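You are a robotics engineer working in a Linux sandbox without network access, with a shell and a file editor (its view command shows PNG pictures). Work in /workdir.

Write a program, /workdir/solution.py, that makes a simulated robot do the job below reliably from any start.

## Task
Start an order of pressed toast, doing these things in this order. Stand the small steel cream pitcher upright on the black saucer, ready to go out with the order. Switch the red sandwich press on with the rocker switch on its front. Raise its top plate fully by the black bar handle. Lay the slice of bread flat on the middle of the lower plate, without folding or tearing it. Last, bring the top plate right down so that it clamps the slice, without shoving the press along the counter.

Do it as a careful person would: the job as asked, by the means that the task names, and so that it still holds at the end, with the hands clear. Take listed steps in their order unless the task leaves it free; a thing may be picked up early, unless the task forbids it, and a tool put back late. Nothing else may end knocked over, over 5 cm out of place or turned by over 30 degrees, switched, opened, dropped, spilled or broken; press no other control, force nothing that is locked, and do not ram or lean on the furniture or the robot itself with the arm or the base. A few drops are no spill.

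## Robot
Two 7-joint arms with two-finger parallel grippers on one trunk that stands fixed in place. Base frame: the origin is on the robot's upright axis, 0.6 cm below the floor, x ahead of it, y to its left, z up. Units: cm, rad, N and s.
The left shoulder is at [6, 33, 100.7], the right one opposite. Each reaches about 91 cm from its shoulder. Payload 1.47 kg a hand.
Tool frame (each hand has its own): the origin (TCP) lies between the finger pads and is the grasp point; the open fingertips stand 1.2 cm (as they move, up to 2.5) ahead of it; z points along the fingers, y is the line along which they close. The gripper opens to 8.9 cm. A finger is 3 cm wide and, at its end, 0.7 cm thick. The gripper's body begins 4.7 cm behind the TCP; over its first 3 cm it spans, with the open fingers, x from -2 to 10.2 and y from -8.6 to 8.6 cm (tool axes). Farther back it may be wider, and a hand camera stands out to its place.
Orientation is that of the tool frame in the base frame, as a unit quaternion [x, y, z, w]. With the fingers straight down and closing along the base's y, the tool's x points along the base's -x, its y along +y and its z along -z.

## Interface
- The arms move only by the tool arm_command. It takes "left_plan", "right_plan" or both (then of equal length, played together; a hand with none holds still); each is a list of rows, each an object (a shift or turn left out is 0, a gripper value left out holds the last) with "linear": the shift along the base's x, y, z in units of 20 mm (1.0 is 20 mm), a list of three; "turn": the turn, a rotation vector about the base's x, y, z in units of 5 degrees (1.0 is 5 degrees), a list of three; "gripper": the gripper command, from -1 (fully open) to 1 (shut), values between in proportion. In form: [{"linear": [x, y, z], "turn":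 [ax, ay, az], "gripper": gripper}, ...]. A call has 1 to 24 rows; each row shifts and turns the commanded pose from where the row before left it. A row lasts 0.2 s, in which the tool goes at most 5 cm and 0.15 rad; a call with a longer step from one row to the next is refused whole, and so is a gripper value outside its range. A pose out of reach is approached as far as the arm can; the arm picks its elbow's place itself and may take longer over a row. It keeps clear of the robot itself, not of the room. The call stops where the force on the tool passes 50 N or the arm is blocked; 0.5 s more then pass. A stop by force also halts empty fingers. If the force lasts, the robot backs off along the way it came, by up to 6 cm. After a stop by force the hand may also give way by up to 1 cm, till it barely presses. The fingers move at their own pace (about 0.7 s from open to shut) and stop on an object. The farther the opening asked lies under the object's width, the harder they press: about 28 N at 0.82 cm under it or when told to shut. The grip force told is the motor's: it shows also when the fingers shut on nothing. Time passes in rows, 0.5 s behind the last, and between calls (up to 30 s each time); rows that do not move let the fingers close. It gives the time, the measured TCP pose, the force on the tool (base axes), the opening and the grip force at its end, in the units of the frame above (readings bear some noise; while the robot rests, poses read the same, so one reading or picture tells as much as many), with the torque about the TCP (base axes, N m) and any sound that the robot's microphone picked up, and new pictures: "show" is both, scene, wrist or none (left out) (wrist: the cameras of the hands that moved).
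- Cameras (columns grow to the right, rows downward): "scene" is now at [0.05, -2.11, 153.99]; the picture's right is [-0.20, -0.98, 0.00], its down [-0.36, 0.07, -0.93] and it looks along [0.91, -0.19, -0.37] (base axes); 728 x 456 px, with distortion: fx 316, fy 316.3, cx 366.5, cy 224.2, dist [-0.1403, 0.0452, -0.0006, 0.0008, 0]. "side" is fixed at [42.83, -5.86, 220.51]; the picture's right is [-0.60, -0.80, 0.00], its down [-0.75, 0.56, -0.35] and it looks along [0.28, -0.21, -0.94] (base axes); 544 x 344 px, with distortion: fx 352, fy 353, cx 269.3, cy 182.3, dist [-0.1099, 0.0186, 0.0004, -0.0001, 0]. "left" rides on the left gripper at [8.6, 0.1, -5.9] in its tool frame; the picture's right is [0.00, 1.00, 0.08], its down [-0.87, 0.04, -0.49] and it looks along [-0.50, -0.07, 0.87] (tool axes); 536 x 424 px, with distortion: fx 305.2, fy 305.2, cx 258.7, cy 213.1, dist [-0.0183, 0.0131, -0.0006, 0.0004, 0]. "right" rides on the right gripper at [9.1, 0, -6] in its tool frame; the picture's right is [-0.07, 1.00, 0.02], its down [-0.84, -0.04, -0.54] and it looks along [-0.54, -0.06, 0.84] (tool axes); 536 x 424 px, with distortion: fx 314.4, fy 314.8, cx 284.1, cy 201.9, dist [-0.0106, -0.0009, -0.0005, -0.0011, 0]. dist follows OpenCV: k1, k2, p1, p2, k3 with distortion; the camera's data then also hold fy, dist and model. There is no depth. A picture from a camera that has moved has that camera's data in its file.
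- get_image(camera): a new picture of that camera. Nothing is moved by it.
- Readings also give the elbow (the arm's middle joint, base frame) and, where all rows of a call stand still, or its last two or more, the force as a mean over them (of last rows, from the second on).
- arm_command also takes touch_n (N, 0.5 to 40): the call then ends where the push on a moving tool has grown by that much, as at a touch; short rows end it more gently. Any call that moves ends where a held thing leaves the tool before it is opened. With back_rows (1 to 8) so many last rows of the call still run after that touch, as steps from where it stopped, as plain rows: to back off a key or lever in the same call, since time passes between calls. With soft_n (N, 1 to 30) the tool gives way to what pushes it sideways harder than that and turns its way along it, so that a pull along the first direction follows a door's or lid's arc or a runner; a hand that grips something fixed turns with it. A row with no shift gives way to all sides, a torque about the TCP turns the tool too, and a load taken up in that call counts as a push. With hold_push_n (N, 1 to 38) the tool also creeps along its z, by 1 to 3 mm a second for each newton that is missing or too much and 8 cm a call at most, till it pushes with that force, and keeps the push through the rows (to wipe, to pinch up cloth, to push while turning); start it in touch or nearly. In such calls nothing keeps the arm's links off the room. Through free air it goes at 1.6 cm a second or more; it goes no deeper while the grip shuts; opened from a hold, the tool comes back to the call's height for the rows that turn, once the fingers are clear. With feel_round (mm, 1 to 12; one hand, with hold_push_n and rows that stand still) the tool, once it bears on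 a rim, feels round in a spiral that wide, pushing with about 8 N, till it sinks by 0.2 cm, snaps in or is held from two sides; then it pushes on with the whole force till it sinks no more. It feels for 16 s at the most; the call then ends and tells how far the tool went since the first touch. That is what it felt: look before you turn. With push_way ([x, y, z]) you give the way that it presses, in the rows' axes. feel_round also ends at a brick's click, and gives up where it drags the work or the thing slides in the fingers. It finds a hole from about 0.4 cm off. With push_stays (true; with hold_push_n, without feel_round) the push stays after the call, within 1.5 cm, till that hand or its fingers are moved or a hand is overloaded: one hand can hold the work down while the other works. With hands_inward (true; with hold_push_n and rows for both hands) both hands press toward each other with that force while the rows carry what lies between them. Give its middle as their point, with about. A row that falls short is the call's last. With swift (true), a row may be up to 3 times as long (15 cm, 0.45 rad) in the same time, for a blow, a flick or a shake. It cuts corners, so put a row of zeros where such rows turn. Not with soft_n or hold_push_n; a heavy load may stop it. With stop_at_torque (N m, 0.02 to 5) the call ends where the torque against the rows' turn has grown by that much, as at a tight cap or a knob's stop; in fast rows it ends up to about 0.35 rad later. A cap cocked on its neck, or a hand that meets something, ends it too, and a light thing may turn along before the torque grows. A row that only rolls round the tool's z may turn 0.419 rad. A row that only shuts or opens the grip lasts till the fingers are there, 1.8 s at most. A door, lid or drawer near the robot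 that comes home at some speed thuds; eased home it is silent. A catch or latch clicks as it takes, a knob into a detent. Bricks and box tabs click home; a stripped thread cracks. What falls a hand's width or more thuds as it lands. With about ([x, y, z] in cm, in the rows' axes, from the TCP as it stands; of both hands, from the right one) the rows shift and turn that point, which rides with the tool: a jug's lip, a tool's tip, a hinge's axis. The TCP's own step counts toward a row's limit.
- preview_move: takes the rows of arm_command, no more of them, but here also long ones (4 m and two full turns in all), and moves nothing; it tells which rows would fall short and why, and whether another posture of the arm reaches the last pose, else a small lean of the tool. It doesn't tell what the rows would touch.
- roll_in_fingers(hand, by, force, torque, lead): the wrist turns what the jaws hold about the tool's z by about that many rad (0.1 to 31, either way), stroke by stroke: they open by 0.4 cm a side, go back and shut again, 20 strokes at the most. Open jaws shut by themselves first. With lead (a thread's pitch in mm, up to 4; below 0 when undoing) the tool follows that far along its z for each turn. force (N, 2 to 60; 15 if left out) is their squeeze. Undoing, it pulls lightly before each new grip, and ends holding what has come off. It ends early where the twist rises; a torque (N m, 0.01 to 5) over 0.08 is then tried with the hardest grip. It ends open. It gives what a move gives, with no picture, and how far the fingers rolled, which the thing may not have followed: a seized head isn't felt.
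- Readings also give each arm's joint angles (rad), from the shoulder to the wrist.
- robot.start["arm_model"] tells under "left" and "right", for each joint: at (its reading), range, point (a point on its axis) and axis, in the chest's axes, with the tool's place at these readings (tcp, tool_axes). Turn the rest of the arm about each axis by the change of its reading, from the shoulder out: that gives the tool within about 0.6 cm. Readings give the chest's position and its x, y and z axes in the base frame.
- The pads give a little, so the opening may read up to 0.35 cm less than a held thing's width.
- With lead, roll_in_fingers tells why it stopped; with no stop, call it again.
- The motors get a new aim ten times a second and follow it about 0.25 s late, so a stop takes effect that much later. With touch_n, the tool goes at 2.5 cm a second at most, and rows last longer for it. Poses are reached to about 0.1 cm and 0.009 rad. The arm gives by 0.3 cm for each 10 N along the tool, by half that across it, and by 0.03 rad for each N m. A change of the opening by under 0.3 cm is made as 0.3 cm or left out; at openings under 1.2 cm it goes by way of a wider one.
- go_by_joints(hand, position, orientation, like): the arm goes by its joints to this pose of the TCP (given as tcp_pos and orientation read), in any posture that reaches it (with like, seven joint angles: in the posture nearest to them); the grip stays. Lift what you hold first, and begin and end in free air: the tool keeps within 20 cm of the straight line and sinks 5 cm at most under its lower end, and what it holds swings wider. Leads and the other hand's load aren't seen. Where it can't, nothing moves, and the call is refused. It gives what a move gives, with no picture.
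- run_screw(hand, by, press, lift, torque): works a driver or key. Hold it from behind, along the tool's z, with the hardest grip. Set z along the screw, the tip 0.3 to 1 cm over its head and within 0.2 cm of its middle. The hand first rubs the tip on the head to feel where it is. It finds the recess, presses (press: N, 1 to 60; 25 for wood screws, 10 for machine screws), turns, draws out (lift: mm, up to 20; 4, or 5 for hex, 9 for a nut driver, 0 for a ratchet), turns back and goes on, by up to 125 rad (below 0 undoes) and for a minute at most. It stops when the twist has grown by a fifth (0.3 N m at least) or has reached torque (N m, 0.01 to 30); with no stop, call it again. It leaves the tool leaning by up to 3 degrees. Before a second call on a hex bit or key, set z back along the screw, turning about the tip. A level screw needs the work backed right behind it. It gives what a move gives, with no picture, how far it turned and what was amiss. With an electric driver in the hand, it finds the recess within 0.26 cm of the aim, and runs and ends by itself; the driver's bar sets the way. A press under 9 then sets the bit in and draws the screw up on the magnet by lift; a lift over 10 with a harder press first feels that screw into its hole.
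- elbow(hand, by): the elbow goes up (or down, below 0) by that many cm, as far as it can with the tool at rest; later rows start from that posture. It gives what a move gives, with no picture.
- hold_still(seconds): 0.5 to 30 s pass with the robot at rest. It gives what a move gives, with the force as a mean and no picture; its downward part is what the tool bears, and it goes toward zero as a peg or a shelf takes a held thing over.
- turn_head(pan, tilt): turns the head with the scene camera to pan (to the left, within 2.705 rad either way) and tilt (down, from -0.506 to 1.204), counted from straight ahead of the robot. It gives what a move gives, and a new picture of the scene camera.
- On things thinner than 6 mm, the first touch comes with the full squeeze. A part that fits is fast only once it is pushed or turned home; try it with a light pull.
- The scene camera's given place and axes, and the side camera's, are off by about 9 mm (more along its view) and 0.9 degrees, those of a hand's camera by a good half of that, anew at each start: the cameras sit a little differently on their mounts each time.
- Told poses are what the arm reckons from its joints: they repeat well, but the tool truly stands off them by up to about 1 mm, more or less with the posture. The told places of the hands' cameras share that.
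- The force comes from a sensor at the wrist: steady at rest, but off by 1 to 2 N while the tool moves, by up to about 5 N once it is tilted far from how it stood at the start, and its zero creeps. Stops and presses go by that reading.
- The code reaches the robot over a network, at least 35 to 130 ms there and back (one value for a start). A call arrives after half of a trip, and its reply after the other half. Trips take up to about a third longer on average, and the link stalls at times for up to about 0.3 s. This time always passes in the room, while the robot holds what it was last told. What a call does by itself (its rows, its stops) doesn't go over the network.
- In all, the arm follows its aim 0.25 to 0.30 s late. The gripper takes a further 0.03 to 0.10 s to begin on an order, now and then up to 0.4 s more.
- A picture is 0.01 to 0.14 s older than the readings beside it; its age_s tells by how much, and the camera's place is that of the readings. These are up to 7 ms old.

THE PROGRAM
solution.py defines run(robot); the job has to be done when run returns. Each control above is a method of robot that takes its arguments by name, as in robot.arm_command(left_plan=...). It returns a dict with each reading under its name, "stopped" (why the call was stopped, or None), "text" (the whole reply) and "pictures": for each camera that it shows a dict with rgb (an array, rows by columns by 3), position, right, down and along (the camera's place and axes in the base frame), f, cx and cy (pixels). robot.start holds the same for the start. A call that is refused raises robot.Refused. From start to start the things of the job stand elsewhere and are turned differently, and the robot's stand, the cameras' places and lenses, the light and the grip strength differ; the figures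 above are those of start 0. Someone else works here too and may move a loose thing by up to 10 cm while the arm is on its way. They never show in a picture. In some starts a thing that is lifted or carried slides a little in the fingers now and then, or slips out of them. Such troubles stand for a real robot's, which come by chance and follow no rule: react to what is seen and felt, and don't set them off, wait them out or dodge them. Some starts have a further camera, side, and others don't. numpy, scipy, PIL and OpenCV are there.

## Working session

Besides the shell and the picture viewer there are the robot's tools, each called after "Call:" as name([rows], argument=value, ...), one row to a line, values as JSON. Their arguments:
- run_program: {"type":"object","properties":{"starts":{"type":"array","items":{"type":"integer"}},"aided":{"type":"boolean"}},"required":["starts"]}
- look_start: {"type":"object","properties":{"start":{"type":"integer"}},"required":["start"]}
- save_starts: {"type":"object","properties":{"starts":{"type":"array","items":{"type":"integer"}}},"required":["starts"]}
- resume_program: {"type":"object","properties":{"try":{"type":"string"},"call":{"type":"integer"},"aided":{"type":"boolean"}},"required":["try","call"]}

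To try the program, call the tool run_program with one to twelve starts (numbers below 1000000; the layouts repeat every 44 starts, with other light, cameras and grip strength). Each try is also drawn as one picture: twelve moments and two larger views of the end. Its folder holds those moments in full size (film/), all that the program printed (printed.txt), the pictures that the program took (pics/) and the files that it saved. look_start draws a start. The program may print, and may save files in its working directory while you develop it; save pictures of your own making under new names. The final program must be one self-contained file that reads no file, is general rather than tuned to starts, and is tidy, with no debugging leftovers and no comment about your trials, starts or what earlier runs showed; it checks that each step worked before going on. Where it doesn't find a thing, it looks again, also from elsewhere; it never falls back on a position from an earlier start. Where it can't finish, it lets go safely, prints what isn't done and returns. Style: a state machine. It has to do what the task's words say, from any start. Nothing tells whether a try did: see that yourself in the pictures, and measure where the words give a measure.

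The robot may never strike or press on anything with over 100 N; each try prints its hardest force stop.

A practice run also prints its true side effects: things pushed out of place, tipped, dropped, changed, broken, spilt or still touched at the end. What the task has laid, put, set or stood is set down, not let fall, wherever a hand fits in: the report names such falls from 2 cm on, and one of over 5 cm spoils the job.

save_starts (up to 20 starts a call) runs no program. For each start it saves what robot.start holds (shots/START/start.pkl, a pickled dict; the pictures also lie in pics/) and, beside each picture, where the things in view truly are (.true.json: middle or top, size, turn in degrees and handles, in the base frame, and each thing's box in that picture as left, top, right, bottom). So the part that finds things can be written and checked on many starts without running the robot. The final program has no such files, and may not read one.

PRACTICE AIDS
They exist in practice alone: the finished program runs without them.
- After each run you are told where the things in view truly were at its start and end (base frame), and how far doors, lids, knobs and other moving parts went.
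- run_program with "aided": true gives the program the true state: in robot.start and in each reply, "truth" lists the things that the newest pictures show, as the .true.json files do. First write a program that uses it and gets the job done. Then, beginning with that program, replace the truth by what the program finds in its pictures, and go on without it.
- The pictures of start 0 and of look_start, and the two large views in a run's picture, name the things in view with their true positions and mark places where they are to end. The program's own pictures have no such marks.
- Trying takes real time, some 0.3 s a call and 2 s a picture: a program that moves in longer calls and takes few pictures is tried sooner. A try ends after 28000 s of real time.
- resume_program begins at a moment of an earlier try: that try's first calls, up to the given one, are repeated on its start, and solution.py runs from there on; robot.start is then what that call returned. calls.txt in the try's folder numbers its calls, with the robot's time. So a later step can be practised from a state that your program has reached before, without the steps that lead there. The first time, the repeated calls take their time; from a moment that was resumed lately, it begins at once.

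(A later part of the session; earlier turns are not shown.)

```bash
cd /workdir && ls && cat fin.sh mk.sh && wc src/*.py && cat src/f_find.py
```

```text
X
__pycache__
dev
dry.py
ed.py
fake.py
ff.py
fin.sh
he.py
kf.py
kitchens.pkl
kn.py
last.sh
lg.sh
lib.py
mk.sh
mont.py
pf.py
pics
pm.py
resume.pkl
room.py
runs
shots
show.py
solution.py
src
src_v1
src_v2
start0
sv.py
sw.sh
t.py
t10.py
t11.py
t12.py
t13.py
t14.py
t15.py
t2.py
t20.py
t21.py
t22.py
t23.py
t24.py
t25.py
t26.py
t27.py
t28.py
t29.py
t3.py
t30.py
t31.py
t32.py
t33.py
t34.py
t35.py
t36.py
t37.py
t38.py
t39.py
t4.py
t40.py
t41.py
t5.py
t6.py
t7.py
t8.py
t9.py
tab.py
tb.py
te.py
#!/bin/bash
cd /workdir; for f in src/*.py; do grep -v '#DBG$' $f | sed -e :a -e '/^\n*$/{$d;N;ba' -e '}'; echo; echo; done | sed -e :a -e '/^\n*$/{$d;N;ba' -e '}' > ${1:-solution.py}; python3 -m py_compile ${1:-solution.py}; wc -l ${1:-solution.py}
#!/bin/bash
cd /workdir; for f in src/*.py; do cat $f | sed -e :a -e '/^\n*$/{$d;N;ba' -e '}'; echo; echo; done > solution.py; cat dev/dbg.py "$@" >> solution.py; python3 -m py_compile solution.py; date
   88   366  2598 src/a_geom.py
  103   834  5976 src/b_arm.py
  127   726  5911 src/c_world.py
  301  1867 16850 src/d_body.py
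  160  1118  8439 src/e_view.py
  215  1529 11914 src/f_find.py
   43   176  1944 src/g_eyes.py
  751  4595 42025 src/h_job.py
 1788 11211 95657 total
# ---------------------------------------------------------------- what the things look like
# A shape gives, for a view and a place, outlines as (map, least fall, points, ways outward).

def outline(view, place, bodies, n):
    points, out = view.silhouette([place.world(body) for body in bodies], n)
    return place.local(points), out @ place.axes


def press_shape(view, place, raised=0.0):
    top = np.vstack([slab((-13.35, 0, z), (11.3 - inset, 15.1 - inset), 1.7 - inset) for z, inset in
                     ((8.4, 1.0), (8.7, 0.3), (9.45, 0), (11.05, 0.55), (11.55, 0.7), (11.93, 1.07), (12.07, 1.58))])
    base = np.vstack([slab((-12.96, 0, z), (11.68 - inset, 14.84 - inset), max(1.7 - inset, 0.1)) for z, inset in
                      ((0.46, 2.07), (0.6, 1.55), (0.98, 1.18), (2.4, 0), (3.13, 0.3))])
    tubes = [[(-30.03, 8.5, 8.67), (-30.03, -8.5, 8.67)]] + [[(-28.2, y, 8.87), (-26.3, y, 9.05)] for y in (10.47, -10.47)]
    return [(view.red, 0.12, *outline(view, place, [swung(top, raised), base], 90)),
            (view.dark, 0.25, *outline(view, place, [swung(np.vstack([a + BALL, b + BALL]), raised) for a, b in tubes], 16))]


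def plate_shape(view, place):
    """The black lower plate of the open press, without the stretch in front of the hinge."""
    points, out = outline(view, place, [slab((-13.6, 0, 5.6), (10.1, 13.6), 0.3)], 120)
    free = (points[:, 0] < -5) | (np.abs(points[:, 1]) > 9.5)
    return [(view.dark, 0.3, points[free], out[free])]


def counter_shape(view, place):
    points = xyz(0, np.arange(-40, 71), -COUNTER_THICKNESS)
    out = unit(np.cross(points - place.local(view.at), (0, -1, 0)))
    return [(view.pale, 0.25, points, out)]


def kettle_shape(view, place):
    points, out = outline(view, place, [np.vstack([ring(KETTLE_RADIUS - 0.3, 1.5), ring(KETTLE_RADIUS, 29.8)])], 120)
    top, foot = points[:, 2] > 29, points[:, 2] < 2
    return [(view.dark, 0.1, points[top], out[top]), (-view.dark, 0.1, points[foot], out[foot]),
            (view.grey, 0.05, points[~top], out[~top]),
            (view.dark, 0.3, *outline(view, place, [BALL * (2.1, 2.1, 1.0) + 34.2 * UP], 20))]


def bowl_shape(view, place):
    return [(view.pale, 0.2, *outline(view, place, [ring(BOWL_RADIUS - 0.3, BOWL_HEIGHT)], 60))]


def saucer_shape(view, place):
    return [(view.grey + 0.2 * view.dark, 0.12, *outline(view, place, [ring(SAUCER_RADIUS - 0.05, SAUCER_HEIGHT - 0.15)], 60))]


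def pitcher_shape(view, place):
    rim = outline(view, place, [ring(PITCHER_RIM - 0.1, PITCHER_HEIGHT)], 48)
    return [(view.grey, 0.08, *rim), (view.dark, -0.2, *rim)]


def bread_shape(view, place):
    return [(view.crumb, 0.4, *outline(view, place, [slab(BREAD_THICKNESS * UP, (5.3, 4.6), 1.6)], 60))]


def refine(view, shape, place, doubt, loose=(3, 3, 0, 0)):
    """Fits a shape whose place is known to within about that many cm."""
    per_cm = view.focal[0] / np.linalg.norm(place.at - view.at)
    for reaches in np.geomspace(max(doubt * per_cm, 3), max(0.3 * per_cm, 2.5), 6).reshape(2, 3):
        place = fit(view, place, shape(view, place), reaches, loose)
    return place


def candidates(view, shape, spots, doubt, yaws=(0,), loose=(3, 3, 0, 0), tries=4):
    """Searches these spots and turns for a shape; gives the few places where it fits best."""
    scores = np.zeros((len(yaws), len(spots)))
    for score, yaw in zip(scores, yaws):
        middle = Place(np.median(spots, 0), yaw)
        for image, least, points, out in shape(view, middle):
            points, out = points[::2] @ middle.axes.T, out[::2] @ middle.axes.T
            score += len(points) * contrast(view, image, least, points, doubt * out, spots)
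    return [refine(view, shape, Place(spots[k], yaws[scores[:, k].argmax()]), 1.5 * doubt, loose)
            for k in peaks(spots, scores.max(0), tries, 3 * doubt)]


def locate(*search):
    return max(candidates(*search), key=lambda place: place.score)


def press_merit(view, press):
    """How well the shut press fits at a place: its outline lies on edges, with red inside it and none outside."""
    _, _, points, out = press_shape(view, press)[0]
    inside = view.read(view.red, press.world(grid((-23, -2), (-13, 14), 2) + 12 * UP))
    outside = view.read(view.red, press.world(points + 1.2 * out))
    return press.score - np.mean(inside < 0.5) - np.mean(outside > 0.6) - ((press.at[2] - USUAL_COUNTER_HEIGHT) / 15) ** 2


def range_press(view, press):
    """Tries the shut press nearer and farther along the line of sight, since its height is not yet known."""
    ray = unit(press.world(PLATE) - view.at)
    guesses = [Place(press.world((ahead, 0, 0)) + rise * ray / ray[2], press.yaw)
               for rise in range(-4, 5) for ahead in (-2, 0, 2)]
    return max((refine(view, press_shape, guess, 1.5, (5, 5, 1.5, 10)) for guess in guesses),
               key=lambda place: press_merit(view, place))


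def find_press(view):
    """The press, and the counter's edge in front of it. The press is looked for at about
    a counter's height, wherever the picture is red or is hidden next to red."""
    spots = grid((0, 120), (-120, 120), 2) + USUAL_COUNTER_HEIGHT * UP
    red = view.read(cv2.blur(view.red, (15, 15)), spots[:, None] + np.vstack([12 * UP, ring(6, 12, 8), ring(12, 12, 12)]))
    is_red = red >= 0.6 * np.nan_to_num(red).max()
    spots = spots[is_red[:, 0] | np.isnan(red[:, 0]) & is_red.any(1)]
    places = [range_press(view, locate(view, press_shape, spots - PLATE[0] * level(yaw), 1.5,
                                       yaw + np.array([-10, 0, 10]), (5, 5, 0, 10), 2))
              for yaw in (-60, -30, 0, 30, 60)]
    return max(((press, find_counter(view, press)) for press in places),
               key=lambda pair: press_merit(view, pair[0]) + pair[1].score / 2)


def guess_press(view):
    """The press as it would stand in the stretch of the counter that an arm hides, and the counter's edge."""
    heading = bearing(view.axes[2])
    counter = max((find_counter(view, Place(far * level(heading) + USUAL_COUNTER_HEIGHT * UP, heading)) for far in (75, 100)),
                  key=lambda place: place.score)
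    row = counter.world(xyz(18, np.arange(-40, 80), 8))
    hidden = row[view.covered(row)]
    if len(hidden) < 20 or counter.score < 0.4:
        raise Trouble("the press is not to be seen")
    press = Place(counter.world((18 - PLATE[0], np.median(counter.local(hidden)[:, 1]), 0)), counter.yaw)
    return press, find_counter(view, press)


def find_counter(view, press):
    """The counter's front edge, at the point level with the left side of the black dispenser."""
    spots = press.world(xyz(np.arange(-60, -22), 0, 0))
    counter = locate(view, counter_shape, spots, 1.5, press.yaw + np.arange(-40, 41, 2), (5, 5, 0, 5))
    along = counter.local(press.world(PLATE))[1] - np.arange(0, 45, 0.5)
    dark = np.ma.median(np.ma.masked_invalid(view.read(view.dark, counter.world(xyz(60, along[:, None], np.arange(6, 20))))), 1)
    black = ndimage.binary_opening((dark > dark.min() + 0.7).filled(True), np.ones(12))
    counter.at = counter.world((0, min(along[black.argmax()] + 1.2, along[0] - 12), 0))
    return counter


def find_tray(view, counter):
    """The point of the counter's front edge that is level with the dispenser's left side, told by its black tray."""
    spots = counter.world(xyz(0, np.arange(-3, 3, 0.05), 0))
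    fall = contrast(view, view.dark, 0.8, np.arange(36, 44, 0.2)[:, None] * counter.axes[:, 0], 0.2 * counter.axes[:, 1], spots)
    return spots[fall.argmax()] + TRAY_INSET * counter.axes[:, 1] if fall.max() > 0.25 else counter.at


def find_dial(view, kettle, counter):
    """The soup kettle's place with x toward the black dial on its front, and how clearly that shows."""
    headings = counter.yaw + np.arange(114, 247)
    headings = headings[np.abs(wrap(headings - bearing(view.at - kettle.at))) < 85]
    band = (KETTLE_RADIUS + 0.3) * level(headings)[:, None] + xyz(0, 0, DIAL_HEIGHT + np.linspace(-1.2, 1.2, 6))
    shade = np.ma.masked_invalid(view.read(view.dark, kettle.at + band))
    clarity = ndimage.uniform_filter1d((shade - np.ma.median(shade)).filled(0).mean(1), 13)
    kettle = Place(kettle.at, headings[clarity.argmax()])
    kettle.clarity = clarity.max()
    return kettle


def settle_rim(view, rough):
    """Fits the pitcher's rim from all round a rough place and at any size near its own, so as not to rest on a false edge."""
    pitcher = max((refine(view, pitcher_shape, Place(rough.at + shift), 0.3, (3, 3, 0.3, 0))
                   for shift in (0 * UP, *ring(0.7, 0, 6))), key=lambda place: place.score)
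    ray = pitcher.at + PITCHER_HEIGHT * UP - view.at
    pitcher.at += (rough.at[2] - pitcher.at[2]) * ray / ray[2]
    return pitcher


def find_ear(view, pitcher):
    """The heading of the pitcher's ear, at which the picture is streaked along its loop, and how clearly it is."""
    corners = np.array([(3.9, 7.75), (5.9, 7.55), (6.55, 6.6), (6.1, 3.7), (4.4, 2.7)])
    loop = np.vstack([np.linspace(a, b, n, endpoint=False) for a, b, n in zip(corners, corners[1:], (10, 3, 6, 4))])
    headings = np.arange(0, 360, 3)
    points = pitcher.at + loop[:, :1] * level(headings)[:, None] + loop[:, 1:] * UP
    along, ray = unit(np.gradient(points, axis=1)), unit(points - view.at)
    across = unit(np.cross(along, ray))
    patch = points + np.arange(-0.45, 0.5, 0.1)[:, None, None, None] * across
    steep = [np.abs(view.read(view.dark, patch + 0.12 * way) - view.read(view.dark, patch - 0.12 * way)).mean(0)
             for way in (across, np.cross(across, ray))]
    body = drum(pitcher.at, PITCHER_RIM + 0.4, 0, PITCHER_HEIGHT + 0.3)
    free = body(points + np.arange(-12, 12)[:, None, None, None] * ray).min(0) > 0
    streaks = np.nan_to_num((steep[0] - steep[1]) / (steep[0] + 0.08)) * free
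    clarity = ndimage.uniform_filter1d(streaks.mean(1), 3, mode="wrap")
    return float(headings[clarity.argmax()]), clarity.max()


def measure_bread(view, place):
    """The rectangle round the slice's crust: a place whose x is along its length, with its half sizes.
    It scores by how much of the crust shows, and by how evenly pale the crumb is inside it."""
    out = level(np.arange(0, 360, 4))
    radii = np.arange(3, 8.5, 0.1)
    profile = view.read(view.crumb, place.at + BREAD_THICKNESS * UP + radii[:, None] * out[:, None])
    fall = np.nan_to_num(profile[:, :-3] - profile[:, 3:])
    steep = (fall > 0.3 * np.percentile(fall.max(1), 75)) & (fall == ndimage.maximum_filter1d(fall, 5))
    seen = steep.any(1)
    if seen.mean() < 0.3:
        return Place(place.at)
    radius = ndimage.median_filter(radii[steep.argmax(1)][seen], 5, mode="wrap") + 0.35
    crust = radius[:, None] * out[seen]
    yaws = np.arange(-90, 90)
    spans = np.ptp(crust @ level(yaws).T, axis=0)
    k = (spans * np.roll(spans, 90) + 1e-3 * np.roll(spans, 90)).argmin()
    axes = turn(UP, yaws[k])
    low, high = (crust @ axes).min(0), (crust @ axes).max(0)
    bread = Place(place.at + axes @ (low + high) / 2, yaws[k])
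    inside = np.nan_to_num(view.read(view.pale, bread.world(grid((-3.5, 3.6), (-3, 3.1), 0.5) + BREAD_THICKNESS * UP)))
    rim = np.nan_to_num(view.read(view.pale, place.at + crust + BREAD_THICKNESS * UP))
    bread.half = (high - low)[:2] / 2
    bread.score = seen.mean() * np.mean(inside > max(np.percentile(inside, 85) - 0.45, np.median(rim) + 0.2))
    return bread


def lamp_is_lit(view, press):
    """The lamp beside the rocker shows as a small spot that is far brighter than all round it."""
    spots = LAMP + grid((-0.9, 1), (-0.9, 1), 0.1)[:, [2, 0, 1]]
    halo = view.read(view.rgb[..., 1], press.world(spots[:, None] + ring(0.65, 0, 12)[:, [2, 0, 1]]))
    glow = view.read(view.rgb[..., 1], press.world(spots)) - np.nan_to_num(halo).max(1)
    print('   lamp',np.nan_to_num(glow).max(),np.isnan(glow).mean()) #DBG
    return np.nan_to_num(glow).max() > 70
```

```bash
cd /workdir && sed -n 1,400p src/h_job.py
```

```text
# ---------------------------------------------------------------- the job

HAND_CAMERA = np.array([8.8, 0.0, -6.0])
SHUT_TIPS = np.array([(x, y, lead(0) - 0.1) for x in (-1.4, 1.4) for y in (-0.6, 0.6)])
PITCHER_FREE, PITCHER_HELD, CARRIED = 8.5, 5.2, SAUCER_HEIGHT + 2.1
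BAR_FREE, BAR_CAGED, BAR_HELD = 4.2, 2.7, 1.8
BREAD_PUSHED, BREAD_FREE, BREAD_HELD, BREAD_LOOSE = 4.5, 4.0, 0.92, 2.2
SAUCER_SEEN, PITCHER_SEEN, SLICE_SEEN = 0.35, 0.42, 0.72
HELD_ABOVE, STRETCHED_ABOVE = 60.0, 92.0
BAR_SIDES, BAR_REACH = (0, -6.5, 6.5), 92.0
OVERHANG, GIVE_IN_PULL = 3.7, 0.55


def by_lower_tip(tip, heading, pitch, roll, opening):
    """The pose of a hand on its side whose lower finger has the end of its pad at that point."""
    axes = tool_frame(heading, pitch, roll)
    return tip - axes @ (0, np.sign(roll) * opening / 2, lead(opening)), axes


def letting_go(tip, heading, roll):
    """Poses that let go of the slice: its near edge down, the upper finger open, the lower one drawn out, and up.
    The hand steepens as it draws, so that the slice slides off the pad and is not dragged along."""
    return [by_lower_tip(tip - back * level(heading) + up * UP, heading, pitch, roll, opening)
            for back, up, pitch, opening in ((0, 0, 39, BREAD_HELD), (0, 0, 39, BREAD_LOOSE), (3, 0, 52, BREAD_LOOSE),
                                             (5.5, 0, 52, BREAD_LOOSE), (7.5, 8, 52, BREAD_LOOSE))]


def by_bar(press, side, low, high, roll, skew, short, angle):
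    """The pose of a hand that has one finger under the bar and one over it. Near the top it bears
    down a little, since a press that is lifted off its feet swings round."""
    axes = tool_frame(press.yaw, low + (high - low) * angle / FULLY_RAISED, roll) @ turn((0, 1, 0), skew)
    return (press.world(swung(BAR + (0, side, 0), angle)) - np.interp(angle, (45, HELD_ABOVE), (0.5, short)) * axes[:, 2]
            - np.interp(angle, (HELD_ABOVE, STRETCHED_ABOVE), (0, 0.4)) * UP), axes


def in_sight(eye, target, solids):
    line = target + np.linspace(0.1, 1, 20)[:, None] * (eye - target)
    return all(solid(line).min() > 0.4 for solid in solids)


def apart(a, b):
    return float(np.linalg.norm((a.at - b.at)[:2]))


def around(place, far, step):
    return place.at + grid((-far, far), (-far, far), step)


class Job:
    """The state machine. A check state looks at how a step stands, and names either the state that
    works at it or the next step's check. After the work, done or given up, the same check comes again."""

    STEPS = ("the pitcher is not on the saucer", "the press is not switched on", "the top plate was not raised",
             "the slice is not on the lower plate", "the top plate is not down on the slice")
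    PATIENCE = 10

    def __init__(self, robot):
        self.body = Body(robot)
        self.eyes = Eyes(self.body)
        self.kitchen = Kitchen()
        self.gaze = np.array(robot.start["head pan, tilt"])
        self.visits = collections.Counter()
        self.vain_looks = []
        self.done = 0

    def run(self):
        checks = {self.align: self.survey, self.feel_counter: self.align, self.move_pitcher: self.check_pitcher,
                  self.shift_press: self.check_raised, self.draw_press: self.check_raised,
                  self.raise_plate: self.check_raised, self.slide_to_edge: self.check_slice,
                  self.lay_slice: self.check_slice, self.centre_slice: self.check_slice,
                  self.lower_plate: self.check_lowered}
        state = self.survey
        state = resumed(self) or state #DBG
        while state and self.visits[state] < self.PATIENCE:
            self.visits[state] += 1
            entered(self,state) #DBG
            state = self.attempt(state, checks.get(state, state))
            if D.get('tr',0)>=7: return #DBG
        if self.body.busy:
            self.attempt(self.stand_back, None)
        if state:
            print("Not done: " + "; ".join(self.STEPS[self.done:]) + ".")
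        else:
            print("Done: the pitcher is on the saucer, and the press is on and shut on the slice.")

    def attempt(self, state, otherwise):
        """Runs a state, and gives the next one. A way that fails at a second go is not liked again."""
        try:
            return state()
        except (Trouble, self.body.robot.Refused) as trouble:
            print(f"{state.__name__}: {trouble}")
            troubled() #DBG
            if self.visits[state] > 1:
                self.body.shun()
            return otherwise

    def stand_back(self):
        self.body.park(self.kitchen.solids())

    # ------------------------------------------------------------ looking

    def overview(self):
        """Pictures from the head, with the arms out of the way: straight at the work first, then round it."""
        if self.body.busy:
            self.stand_back()
        for aside in ((0, 0), (0.35, 0), (-0.35, 0), (0, 0.3)):
            there = np.abs(self.gaze + aside - self.body.now["head pan, tilt"]).max() < 0.03
            yield self.eyes.head(None if there else self.gaze + aside)

    def see_press(self):
        """Looks round for the press and the counter's edge; gives the picture that shows them."""
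        for view in self.overview():
            press, counter = find_press(view)
            found('press',press); found('counter',counter); print('   merit',press_merit(view, press)) #DBG
            if press_merit(view, press) > 0.2 and counter.score > 0.4:
                self.kitchen.press, self.kitchen.counter = press, counter
                return view
        raise Trouble("the press is not to be seen")

    def seek(self, name, find, enough):
        for view in self.overview():
            place = find(view)
            found(name,place) #DBG
            if place.score > enough:
                return place
        raise Trouble(f"the {name} is not to be seen")

    def look_at(self, target, distance, hands=HANDS):
        """A picture from a hand's camera, from well above the target and away from where a look was in vain."""
        ways = []
        for aside, down, farther in itertools.product(range(-90, 91, 15), (80, 70, 60, 50), (0, 5)):
            heading = self.kitchen.counter.yaw + aside
            axes = tool_frame(heading, down - 22)
            eye = target - (distance + farther) * tool_frame(heading, down)[:, 2]
            cost = abs(aside) / 200 + abs(down - 72) / 30 + farther / 30
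            cost += sum(np.exp(-np.linalg.norm(eye - vain) / 10) for vain in self.vain_looks)
            ways.append((cost, [(eye - axes @ HAND_CAMERA, axes)], None))
            ways[-1]=(*ways[-1][:2],(aside,down)) #DBG
        return self.eyes.hand(self.body.choose(ways, [(OPEN, self.kitchen.solids(), ())], hands)[0])

    def miss(self, view, name):
        self.vain_looks.append(view.at)
        self.body.give_up(f"the hand's camera does not find {name}")

    def beside_press(self, depth, along, step):
        """Spots on the counter: so far in from its edge, and so far to the left of the press."""
        counter = self.kitchen.counter
        return counter.world(grid(depth, counter.local(self.kitchen.press.world(PLATE))[1] + np.array(along), step))

    def find_obstacles(self, view):
        kitchen = self.kitchen
        kettle = locate(view, kettle_shape, self.beside_press((30, 52), (20, 70), 1.5), 1.2)
        kitchen.kettle = find_dial(view, kettle, kitchen.counter)
        bowl = locate(view, bowl_shape, self.beside_press((3, 35), (-55, -18), 1), 0.8)
        kitchen.bowl = bowl if bowl.score > 0.4 else None
        found('kettle',kitchen.kettle); found('bowl',bowl) #DBG

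    def find_saucer(self, view, spots=None):
        spots = self.beside_press((2, 42), (15, 75), 1.2) if spots is None else spots
        spots[:, 2] = self.kitchen.height
        return locate(view, saucer_shape, spots, 0.8)

    def find_pitcher(self, view, spots=None):
        """The pitcher stands on the counter or, somewhat higher, on the saucer."""
        spots = self.beside_press((2, 45), (12, 70), 0.7) if spots is None else spots
        on_saucer = np.linalg.norm((spots - self.kitchen.saucer.at)[:, :2], axis=1) < 6
        spots[:, 2] = self.kitchen.height + SAUCER_FLOOR * on_saucer
        pitcher = settle_rim(view, locate(view, pitcher_shape, spots, 0.5))
        pitcher.yaw, pitcher.clarity = find_ear(view, pitcher)
        pitcher.axes = turn(UP, pitcher.yaw)
        return pitcher

    def find_bread(self, view, spots=None):
        """The slice lies on the counter or on the lower plate."""
        spots = self.beside_press((-1, 40), (-15, 65), 1.1) if spots is None else spots
        spots[:, 2] = self.kitchen.height + PLATE[2] * self.over_plate(spots)
        places = candidates(view, bread_shape, spots, 0.7, np.arange(0, 180, 22.5), (3, 3, 0, 15))
        return max((measure_bread(view, measure_bread(view, place)) if place.score > 0.25 else place for place in places),
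                   key=lambda place: place.score)

    def over_plate(self, points):
        return (np.abs(self.kitchen.press.local(points) - PLATE)[..., :2] < (11, 15)).all(-1)

    def find_press_again(self, view, raised):
        press = self.kitchen.press
        return locate(view, plate_shape if raised else press_shape, around(press, 12, 1.2), 1,
                      press.yaw + np.arange(-24, 25, 6), (3, 3, 0, 10))

    def find_press_below(self, view):
        """The last fit leaves the height free, since a hand's camera may be a little nearer or farther than is told."""
        raised = self.kitchen.raised
        press = refine(view, plate_shape if raised else press_shape, self.find_press_again(view, raised), 1, (3, 3, 0.5, 10))
        press.at[2] = self.kitchen.height
        return press

    def measure_press(self, height_known=True):
        view = self.look_at(self.kitchen.press.world((-17, 0, 10)), 32)
        press = self.find_press_below(view) if height_known else range_press(view, self.find_press_again(view, False))
        found('press',press) #DBG
        if press.score < 0.45:
            self.miss(view, "the press")
        return press

    def see_plate(self):
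        """Tells from the head whether the top plate lies shut, stands balanced or leans on its stop."""
        for view in self.overview():
            top = view.read(view.red, self.kitchen.press.world(grid((-20, -6), (-10, 11), 2) + 12 * UP))
            shut = np.mean(top > 0.6) > 0.45
            press = self.find_press_again(view, not shut)
            fits = {0.0: press.score} if shut else {
                angle: refine(view, lambda v, p: press_shape(v, p, angle)[1:], press, 1.5, (0.5, 0.5, 0.3, 0)).score
                for angle in (BALANCED, FULLY_RAISED)}
            print('   plate %.2f %.2f'%(np.mean(top > 0.6),press.score),np.array(list(fits.values()))) #DBG
            if max(fits.values()) > 0.27:
                self.kitchen.raised = max(fits, key=fits.get)
                return
        raise Trouble("the top plate is neither up nor down")

    # ------------------------------------------------------------ states

    def survey(self):
        """Finds the press and the room round it, and takes the arms out of the head's view.
        If the press could only be guessed at behind an arm, this is done anew."""
        kitchen = self.kitchen
        try:
            view = self.see_press()
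        except Trouble:
            view = next(self.overview())
            kitchen.press, kitchen.counter = guess_press(view)
        self.find_obstacles(view)
        kitchen.saucer = self.find_saucer(view)
        sights = np.vstack([self.beside_press((0, 61), (-35, 56), 30), self.raised_bar()])
        for hand in HANDS:
            self.body.settle(hand, kitchen.solids(), view.at, sights)
        sight = self.beside_press((20, 21), (12, 13), 1)[0] - view.at
        self.gaze = np.array([np.arctan2(sight[1], sight[0]), np.arcsin(-unit(sight)[2]) - 0.1])
        return self.align if kitchen.press.score else self.survey

    def align(self):
        """Measures the press with a hand's camera, and corrects the head's camera by it."""
        kitchen, eyes = self.kitchen, self.eyes
        eyes.as_seen = eyes.as_it_is
        view = self.see_press()
        self.find_obstacles(view)
        seen, press = kitchen.press, self.measure_press(height_known=False)
        if apart(press, seen) > 5:
            seen = refine(view, press_shape, press, 3, (2, 2, 2, 3))
            if seen.score < 0.3:
                raise Trouble("the cameras disagree about the press")
        eyes.as_seen, eyes.as_it_is, kitchen.press = seen, press, press
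        eyes.correct(view)
        kitchen.counter = find_counter(view, press)
        self.find_obstacles(view)
        kitchen.saucer = self.find_saucer(view)
        kitchen.pitcher, kitchen.bread = self.find_pitcher(view), self.find_bread(view)
        return self.feel_counter

    def feel_counter(self):
        """Touches the counter's top and its front edge, at a free spot near the slice."""
        kitchen, body, counter = self.kitchen, self.body, self.kitchen.counter
        slice_x, slice_y, _ = counter.local(kitchen.bread.at)
        inward, ways = counter.axes[:, 0], []
        for along, aside, pitch, roll in itertools.product(range(-36, 37, 6), (-30, 0, 30), (50, 65), (90, -90)):
            if np.hypot(along, slice_x - 3.5) > 12:
                axes = tool_frame(counter.yaw + aside, pitch, roll)
                tips = SHUT_TIPS @ axes.T
                foremost = (tips @ inward).max() * inward + tips[:, 2].min() * UP
                poses = [(counter.world((x, slice_y + along, z)) - foremost, axes)
                         for x, z in ((1, 8), (3.5, 1.2), (-3, 1.2), (-3, -1.6), (-3, 8))]
                ways.append((abs(along) / 40 + abs(aside) / 100, poses, None))
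                ways[-1]=(*ways[-1][:2],(along,aside,pitch)) #DBG
        hand, poses, _ = body.choose(ways, [(0, kitchen.solids(), ())] * 5)
        try:
            body.move(hand, poses[1:2], step=2)
            top = self.touch(hand, -UP, 2.4)
            body.move(hand, poses[1:4], step=1.5)
            edge = self.touch(hand, inward, 6)
            body.move(hand, poses[3:4])
        finally:
            body.glide(hand, poses[4:])
        rise = top[2] - kitchen.height
        print('   felt',top[2],rise,counter.local(edge)) #DBG
        if rise > 0.7:
            raise Trouble("something lay under the fingers")
        counter.at = counter.world((counter.local(edge)[0], 0, rise))
        kitchen.press = Place(kitchen.press.at + rise * UP, kitchen.press.yaw)
        return self.check_pitcher

    def touch(self, hand, way, far, step=0.17):
        """Goes that way with shut fingers till they touch; gives their leading corner."""
        body = self.body
        if not body.glide(hand, body.shifted(hand, far * way), step=step, touch_n=2.5):
            raise Trouble("the fingers touched nothing")
        position, axes = body.pose(hand)
        tips = position + SHUT_TIPS @ axes.T
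        return tips[(tips @ way).argmax()]

    def check_pitcher(self):
        """Measures saucer and pitcher from above; the pitcher has to stand upright in the saucer's middle."""
        kitchen = self.kitchen
        if kitchen.saucer.score < SAUCER_SEEN or kitchen.pitcher.score < PITCHER_SEEN:
            kitchen.saucer = self.seek("saucer", self.find_saucer, SAUCER_SEEN)
            kitchen.pitcher = self.seek("pitcher", self.find_pitcher, PITCHER_SEEN - 0.05)
        middle = (kitchen.saucer.at + kitchen.pitcher.at) / 2
        view = self.look_at(middle + 5 * UP, 24 + apart(kitchen.saucer, kitchen.pitcher) / 3)
        kitchen.saucer = self.find_saucer(view, around(kitchen.saucer, 11, 0.8))
        kitchen.pitcher = self.find_pitcher(view, around(kitchen.pitcher, 11, 0.5))
        kettle = find_dial(view, kitchen.kettle, kitchen.counter)
        if kettle.clarity > 0.75:
            kitchen.kettle = kettle
        found('saucer',kitchen.saucer); found('pitcher',kitchen.pitcher); print('   dial',kettle,kettle.clarity) #DBG
        if kitchen.saucer.score < SAUCER_SEEN or kitchen.pitcher.score < PITCHER_SEEN:
            self.miss(view, "both pitcher and saucer")
        if apart(kitchen.saucer, kitchen.pitcher) > 1.6:
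            return self.move_pitcher
        self.done = 1
        return self.switch_on

    def pitcher_ways(self):
        """Ways to take the pitcher beside its ear, draw it out along the press and stand it on the saucer."""
        kitchen, pitcher, saucer, ways = self.kitchen, self.kitchen.pitcher, self.kitchen.saucer, []
        lift = (kitchen.height + CARRIED - pitcher.at[2]) * UP
        out = lift - min(apart(pitcher, saucer) / 4, 6) * kitchen.press.axes[:, 0]
        for aside, pitch, height in itertools.product(range(-90, 91, 6), range(30, 91, 7), (6.6, 7.4, 8.2, 9.0)):
            axes = tool_frame(kitchen.counter.yaw + aside, pitch)
            start, end = pitcher.at + height * UP, saucer.at + (height + SAUCER_FLOOR) * UP
            back = (10 - height) * UP - 5 * axes[:, 2]
            stops = (start + back, start, start + lift, start + out, saucer.at + (height + CARRIED) * UP, end, end + back)
            ear = abs(level(pitcher.yaw) @ axes[:, 1])
            cost = abs(pitch - 45) / 100 + 3 * ear ** 12 + (height - 6.6) ** 2 / 2
            ways.append((cost, [(stop, axes) for stop in stops], None))
            ways[-1]=(*ways[-1][:2],(aside,pitch,height)) #DBG
        solids, others = kitchen.solids(), kitchen.solids(without=("pitcher", "ear"))
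        return ways, ([(PITCHER_FREE, solids, ()), (PITCHER_FREE, solids, ("pitcher",))]
                      + [(2 * PITCHER_RIM, others, ())] * 4 + [(PITCHER_FREE, others, ())])

    def move_pitcher(self):
        """Carries the pitcher low over the counter, and sets it down by touch."""
        kitchen, body, pitcher = self.kitchen, self.body, self.kitchen.pitcher
        hand, (above, at, raised, out, over, _, _), _ = body.choose(*self.pitcher_ways())
        seen = self.find_pitcher(self.eyes.hand(hand), around(pitcher, 3, 0.4))
        found('pitcher',seen) #DBG
        if seen.score < PITCHER_SEEN or apart(seen, pitcher) > 0.9:
            raise Trouble("the pitcher is not where it was")
        if abs(wrap(seen.yaw - pitcher.yaw)) > 15 and seen.clarity > pitcher.clarity:
            kitchen.pitcher = seen
            return self.move_pitcher
        if body.glide(hand, [at], step=0.5, touch_n=5):
            body.glide(hand, [above])
            body.give_up("the hand met something on the way to the pitcher")
        body.grip(hand, PITCHER_HELD)
        try:
            self.check_hold(hand, 5.8, 7.8)
            body.move(hand, [raised, out, over], step=1.2)
            self.check_hold(hand, 5.8, 7.8)
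            if not self.land_on_saucer(hand, above[0] - at[0]):
                body.move(hand, [over, out, raised], step=1.2)
                raise Trouble("the saucer is not where it was")
        except Trouble:
            self.set_down(hand)
            raise
        finally:
            pitcher.at = np.r_[body.pose(hand)[0][:2], kitchen.height + SAUCER_FLOOR]
            body.grip(hand, PITCHER_FREE)
            body.glide(hand, body.shifted(hand, above[0] - at[0]), step=1.2)
        return self.check_pitcher

    def set_down(self, hand):
        """Lowers the pitcher, if it is still held, till it stands; gives how far that was."""
        body, height = self.body, self.body.pose(hand)[0][2]
        if body.opening(hand) > 5.8:
            body.glide(hand, body.shifted(hand, -(CARRIED + 0.5) * UP), step=0.2, touch_n=3)
        return height - body.pose(hand)[0][2]

    def land_on_saucer(self, hand, back):
        """Follows the saucer if it shows elsewhere, and sets the pitcher down; tells whether it stands on the saucer."""
        kitchen, body, saucer = self.kitchen, self.body, self.kitchen.saucer
        view = self.eyes.hand(hand, empty=False)
        view.hide(saucer.at + (CARRIED + np.array([2.5, 5, 7.5]))[:, None] * UP, [4.2] * 3)
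        seen = self.find_saucer(view, around(saucer, 11, 0.8))
        found('saucer',seen) #DBG
        there = seen.score > 0.15 and apart(seen, saucer) < 1.0
        if seen.score > 0.3 and not there:
            kitchen.saucer, shift = seen, seen.at - saucer.at
            poses = [body.shifted(hand, way)[0] for way in (shift, shift - CARRIED * UP, shift - CARRIED * UP + back)]
            if not body.can_go(hand, poses, [(PITCHER_FREE, kitchen.solids(without=("pitcher", "ear")), ())] * 4):
                return False
            body.move(hand, poses[:1], step=1.2)
        sunk=self.set_down(hand); print('   sunk',round(sunk-(CARRIED - SAUCER_FLOOR),2)) #DBG
        return sunk < CARRIED - SAUCER_FLOOR / 2 or there #DBG
        return self.set_down(hand) < CARRIED - SAUCER_FLOOR / 2 or there

    def check_hold(self, hand, least, most):
        if not least < self.body.opening(hand) < most:
            raise Trouble("the fingers do not hold what they should")

    def reach_to_push(self, spots, heading, sink=0.0, watched=None):
        """Readies the corner of a fingertip to push the press toward that heading, if it can at the first
        of these spots and with the watched one in its camera's sight; gives the hand and its poses."""
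        press, solids, ways = self.kitchen.press, self.kitchen.solids(), []
```

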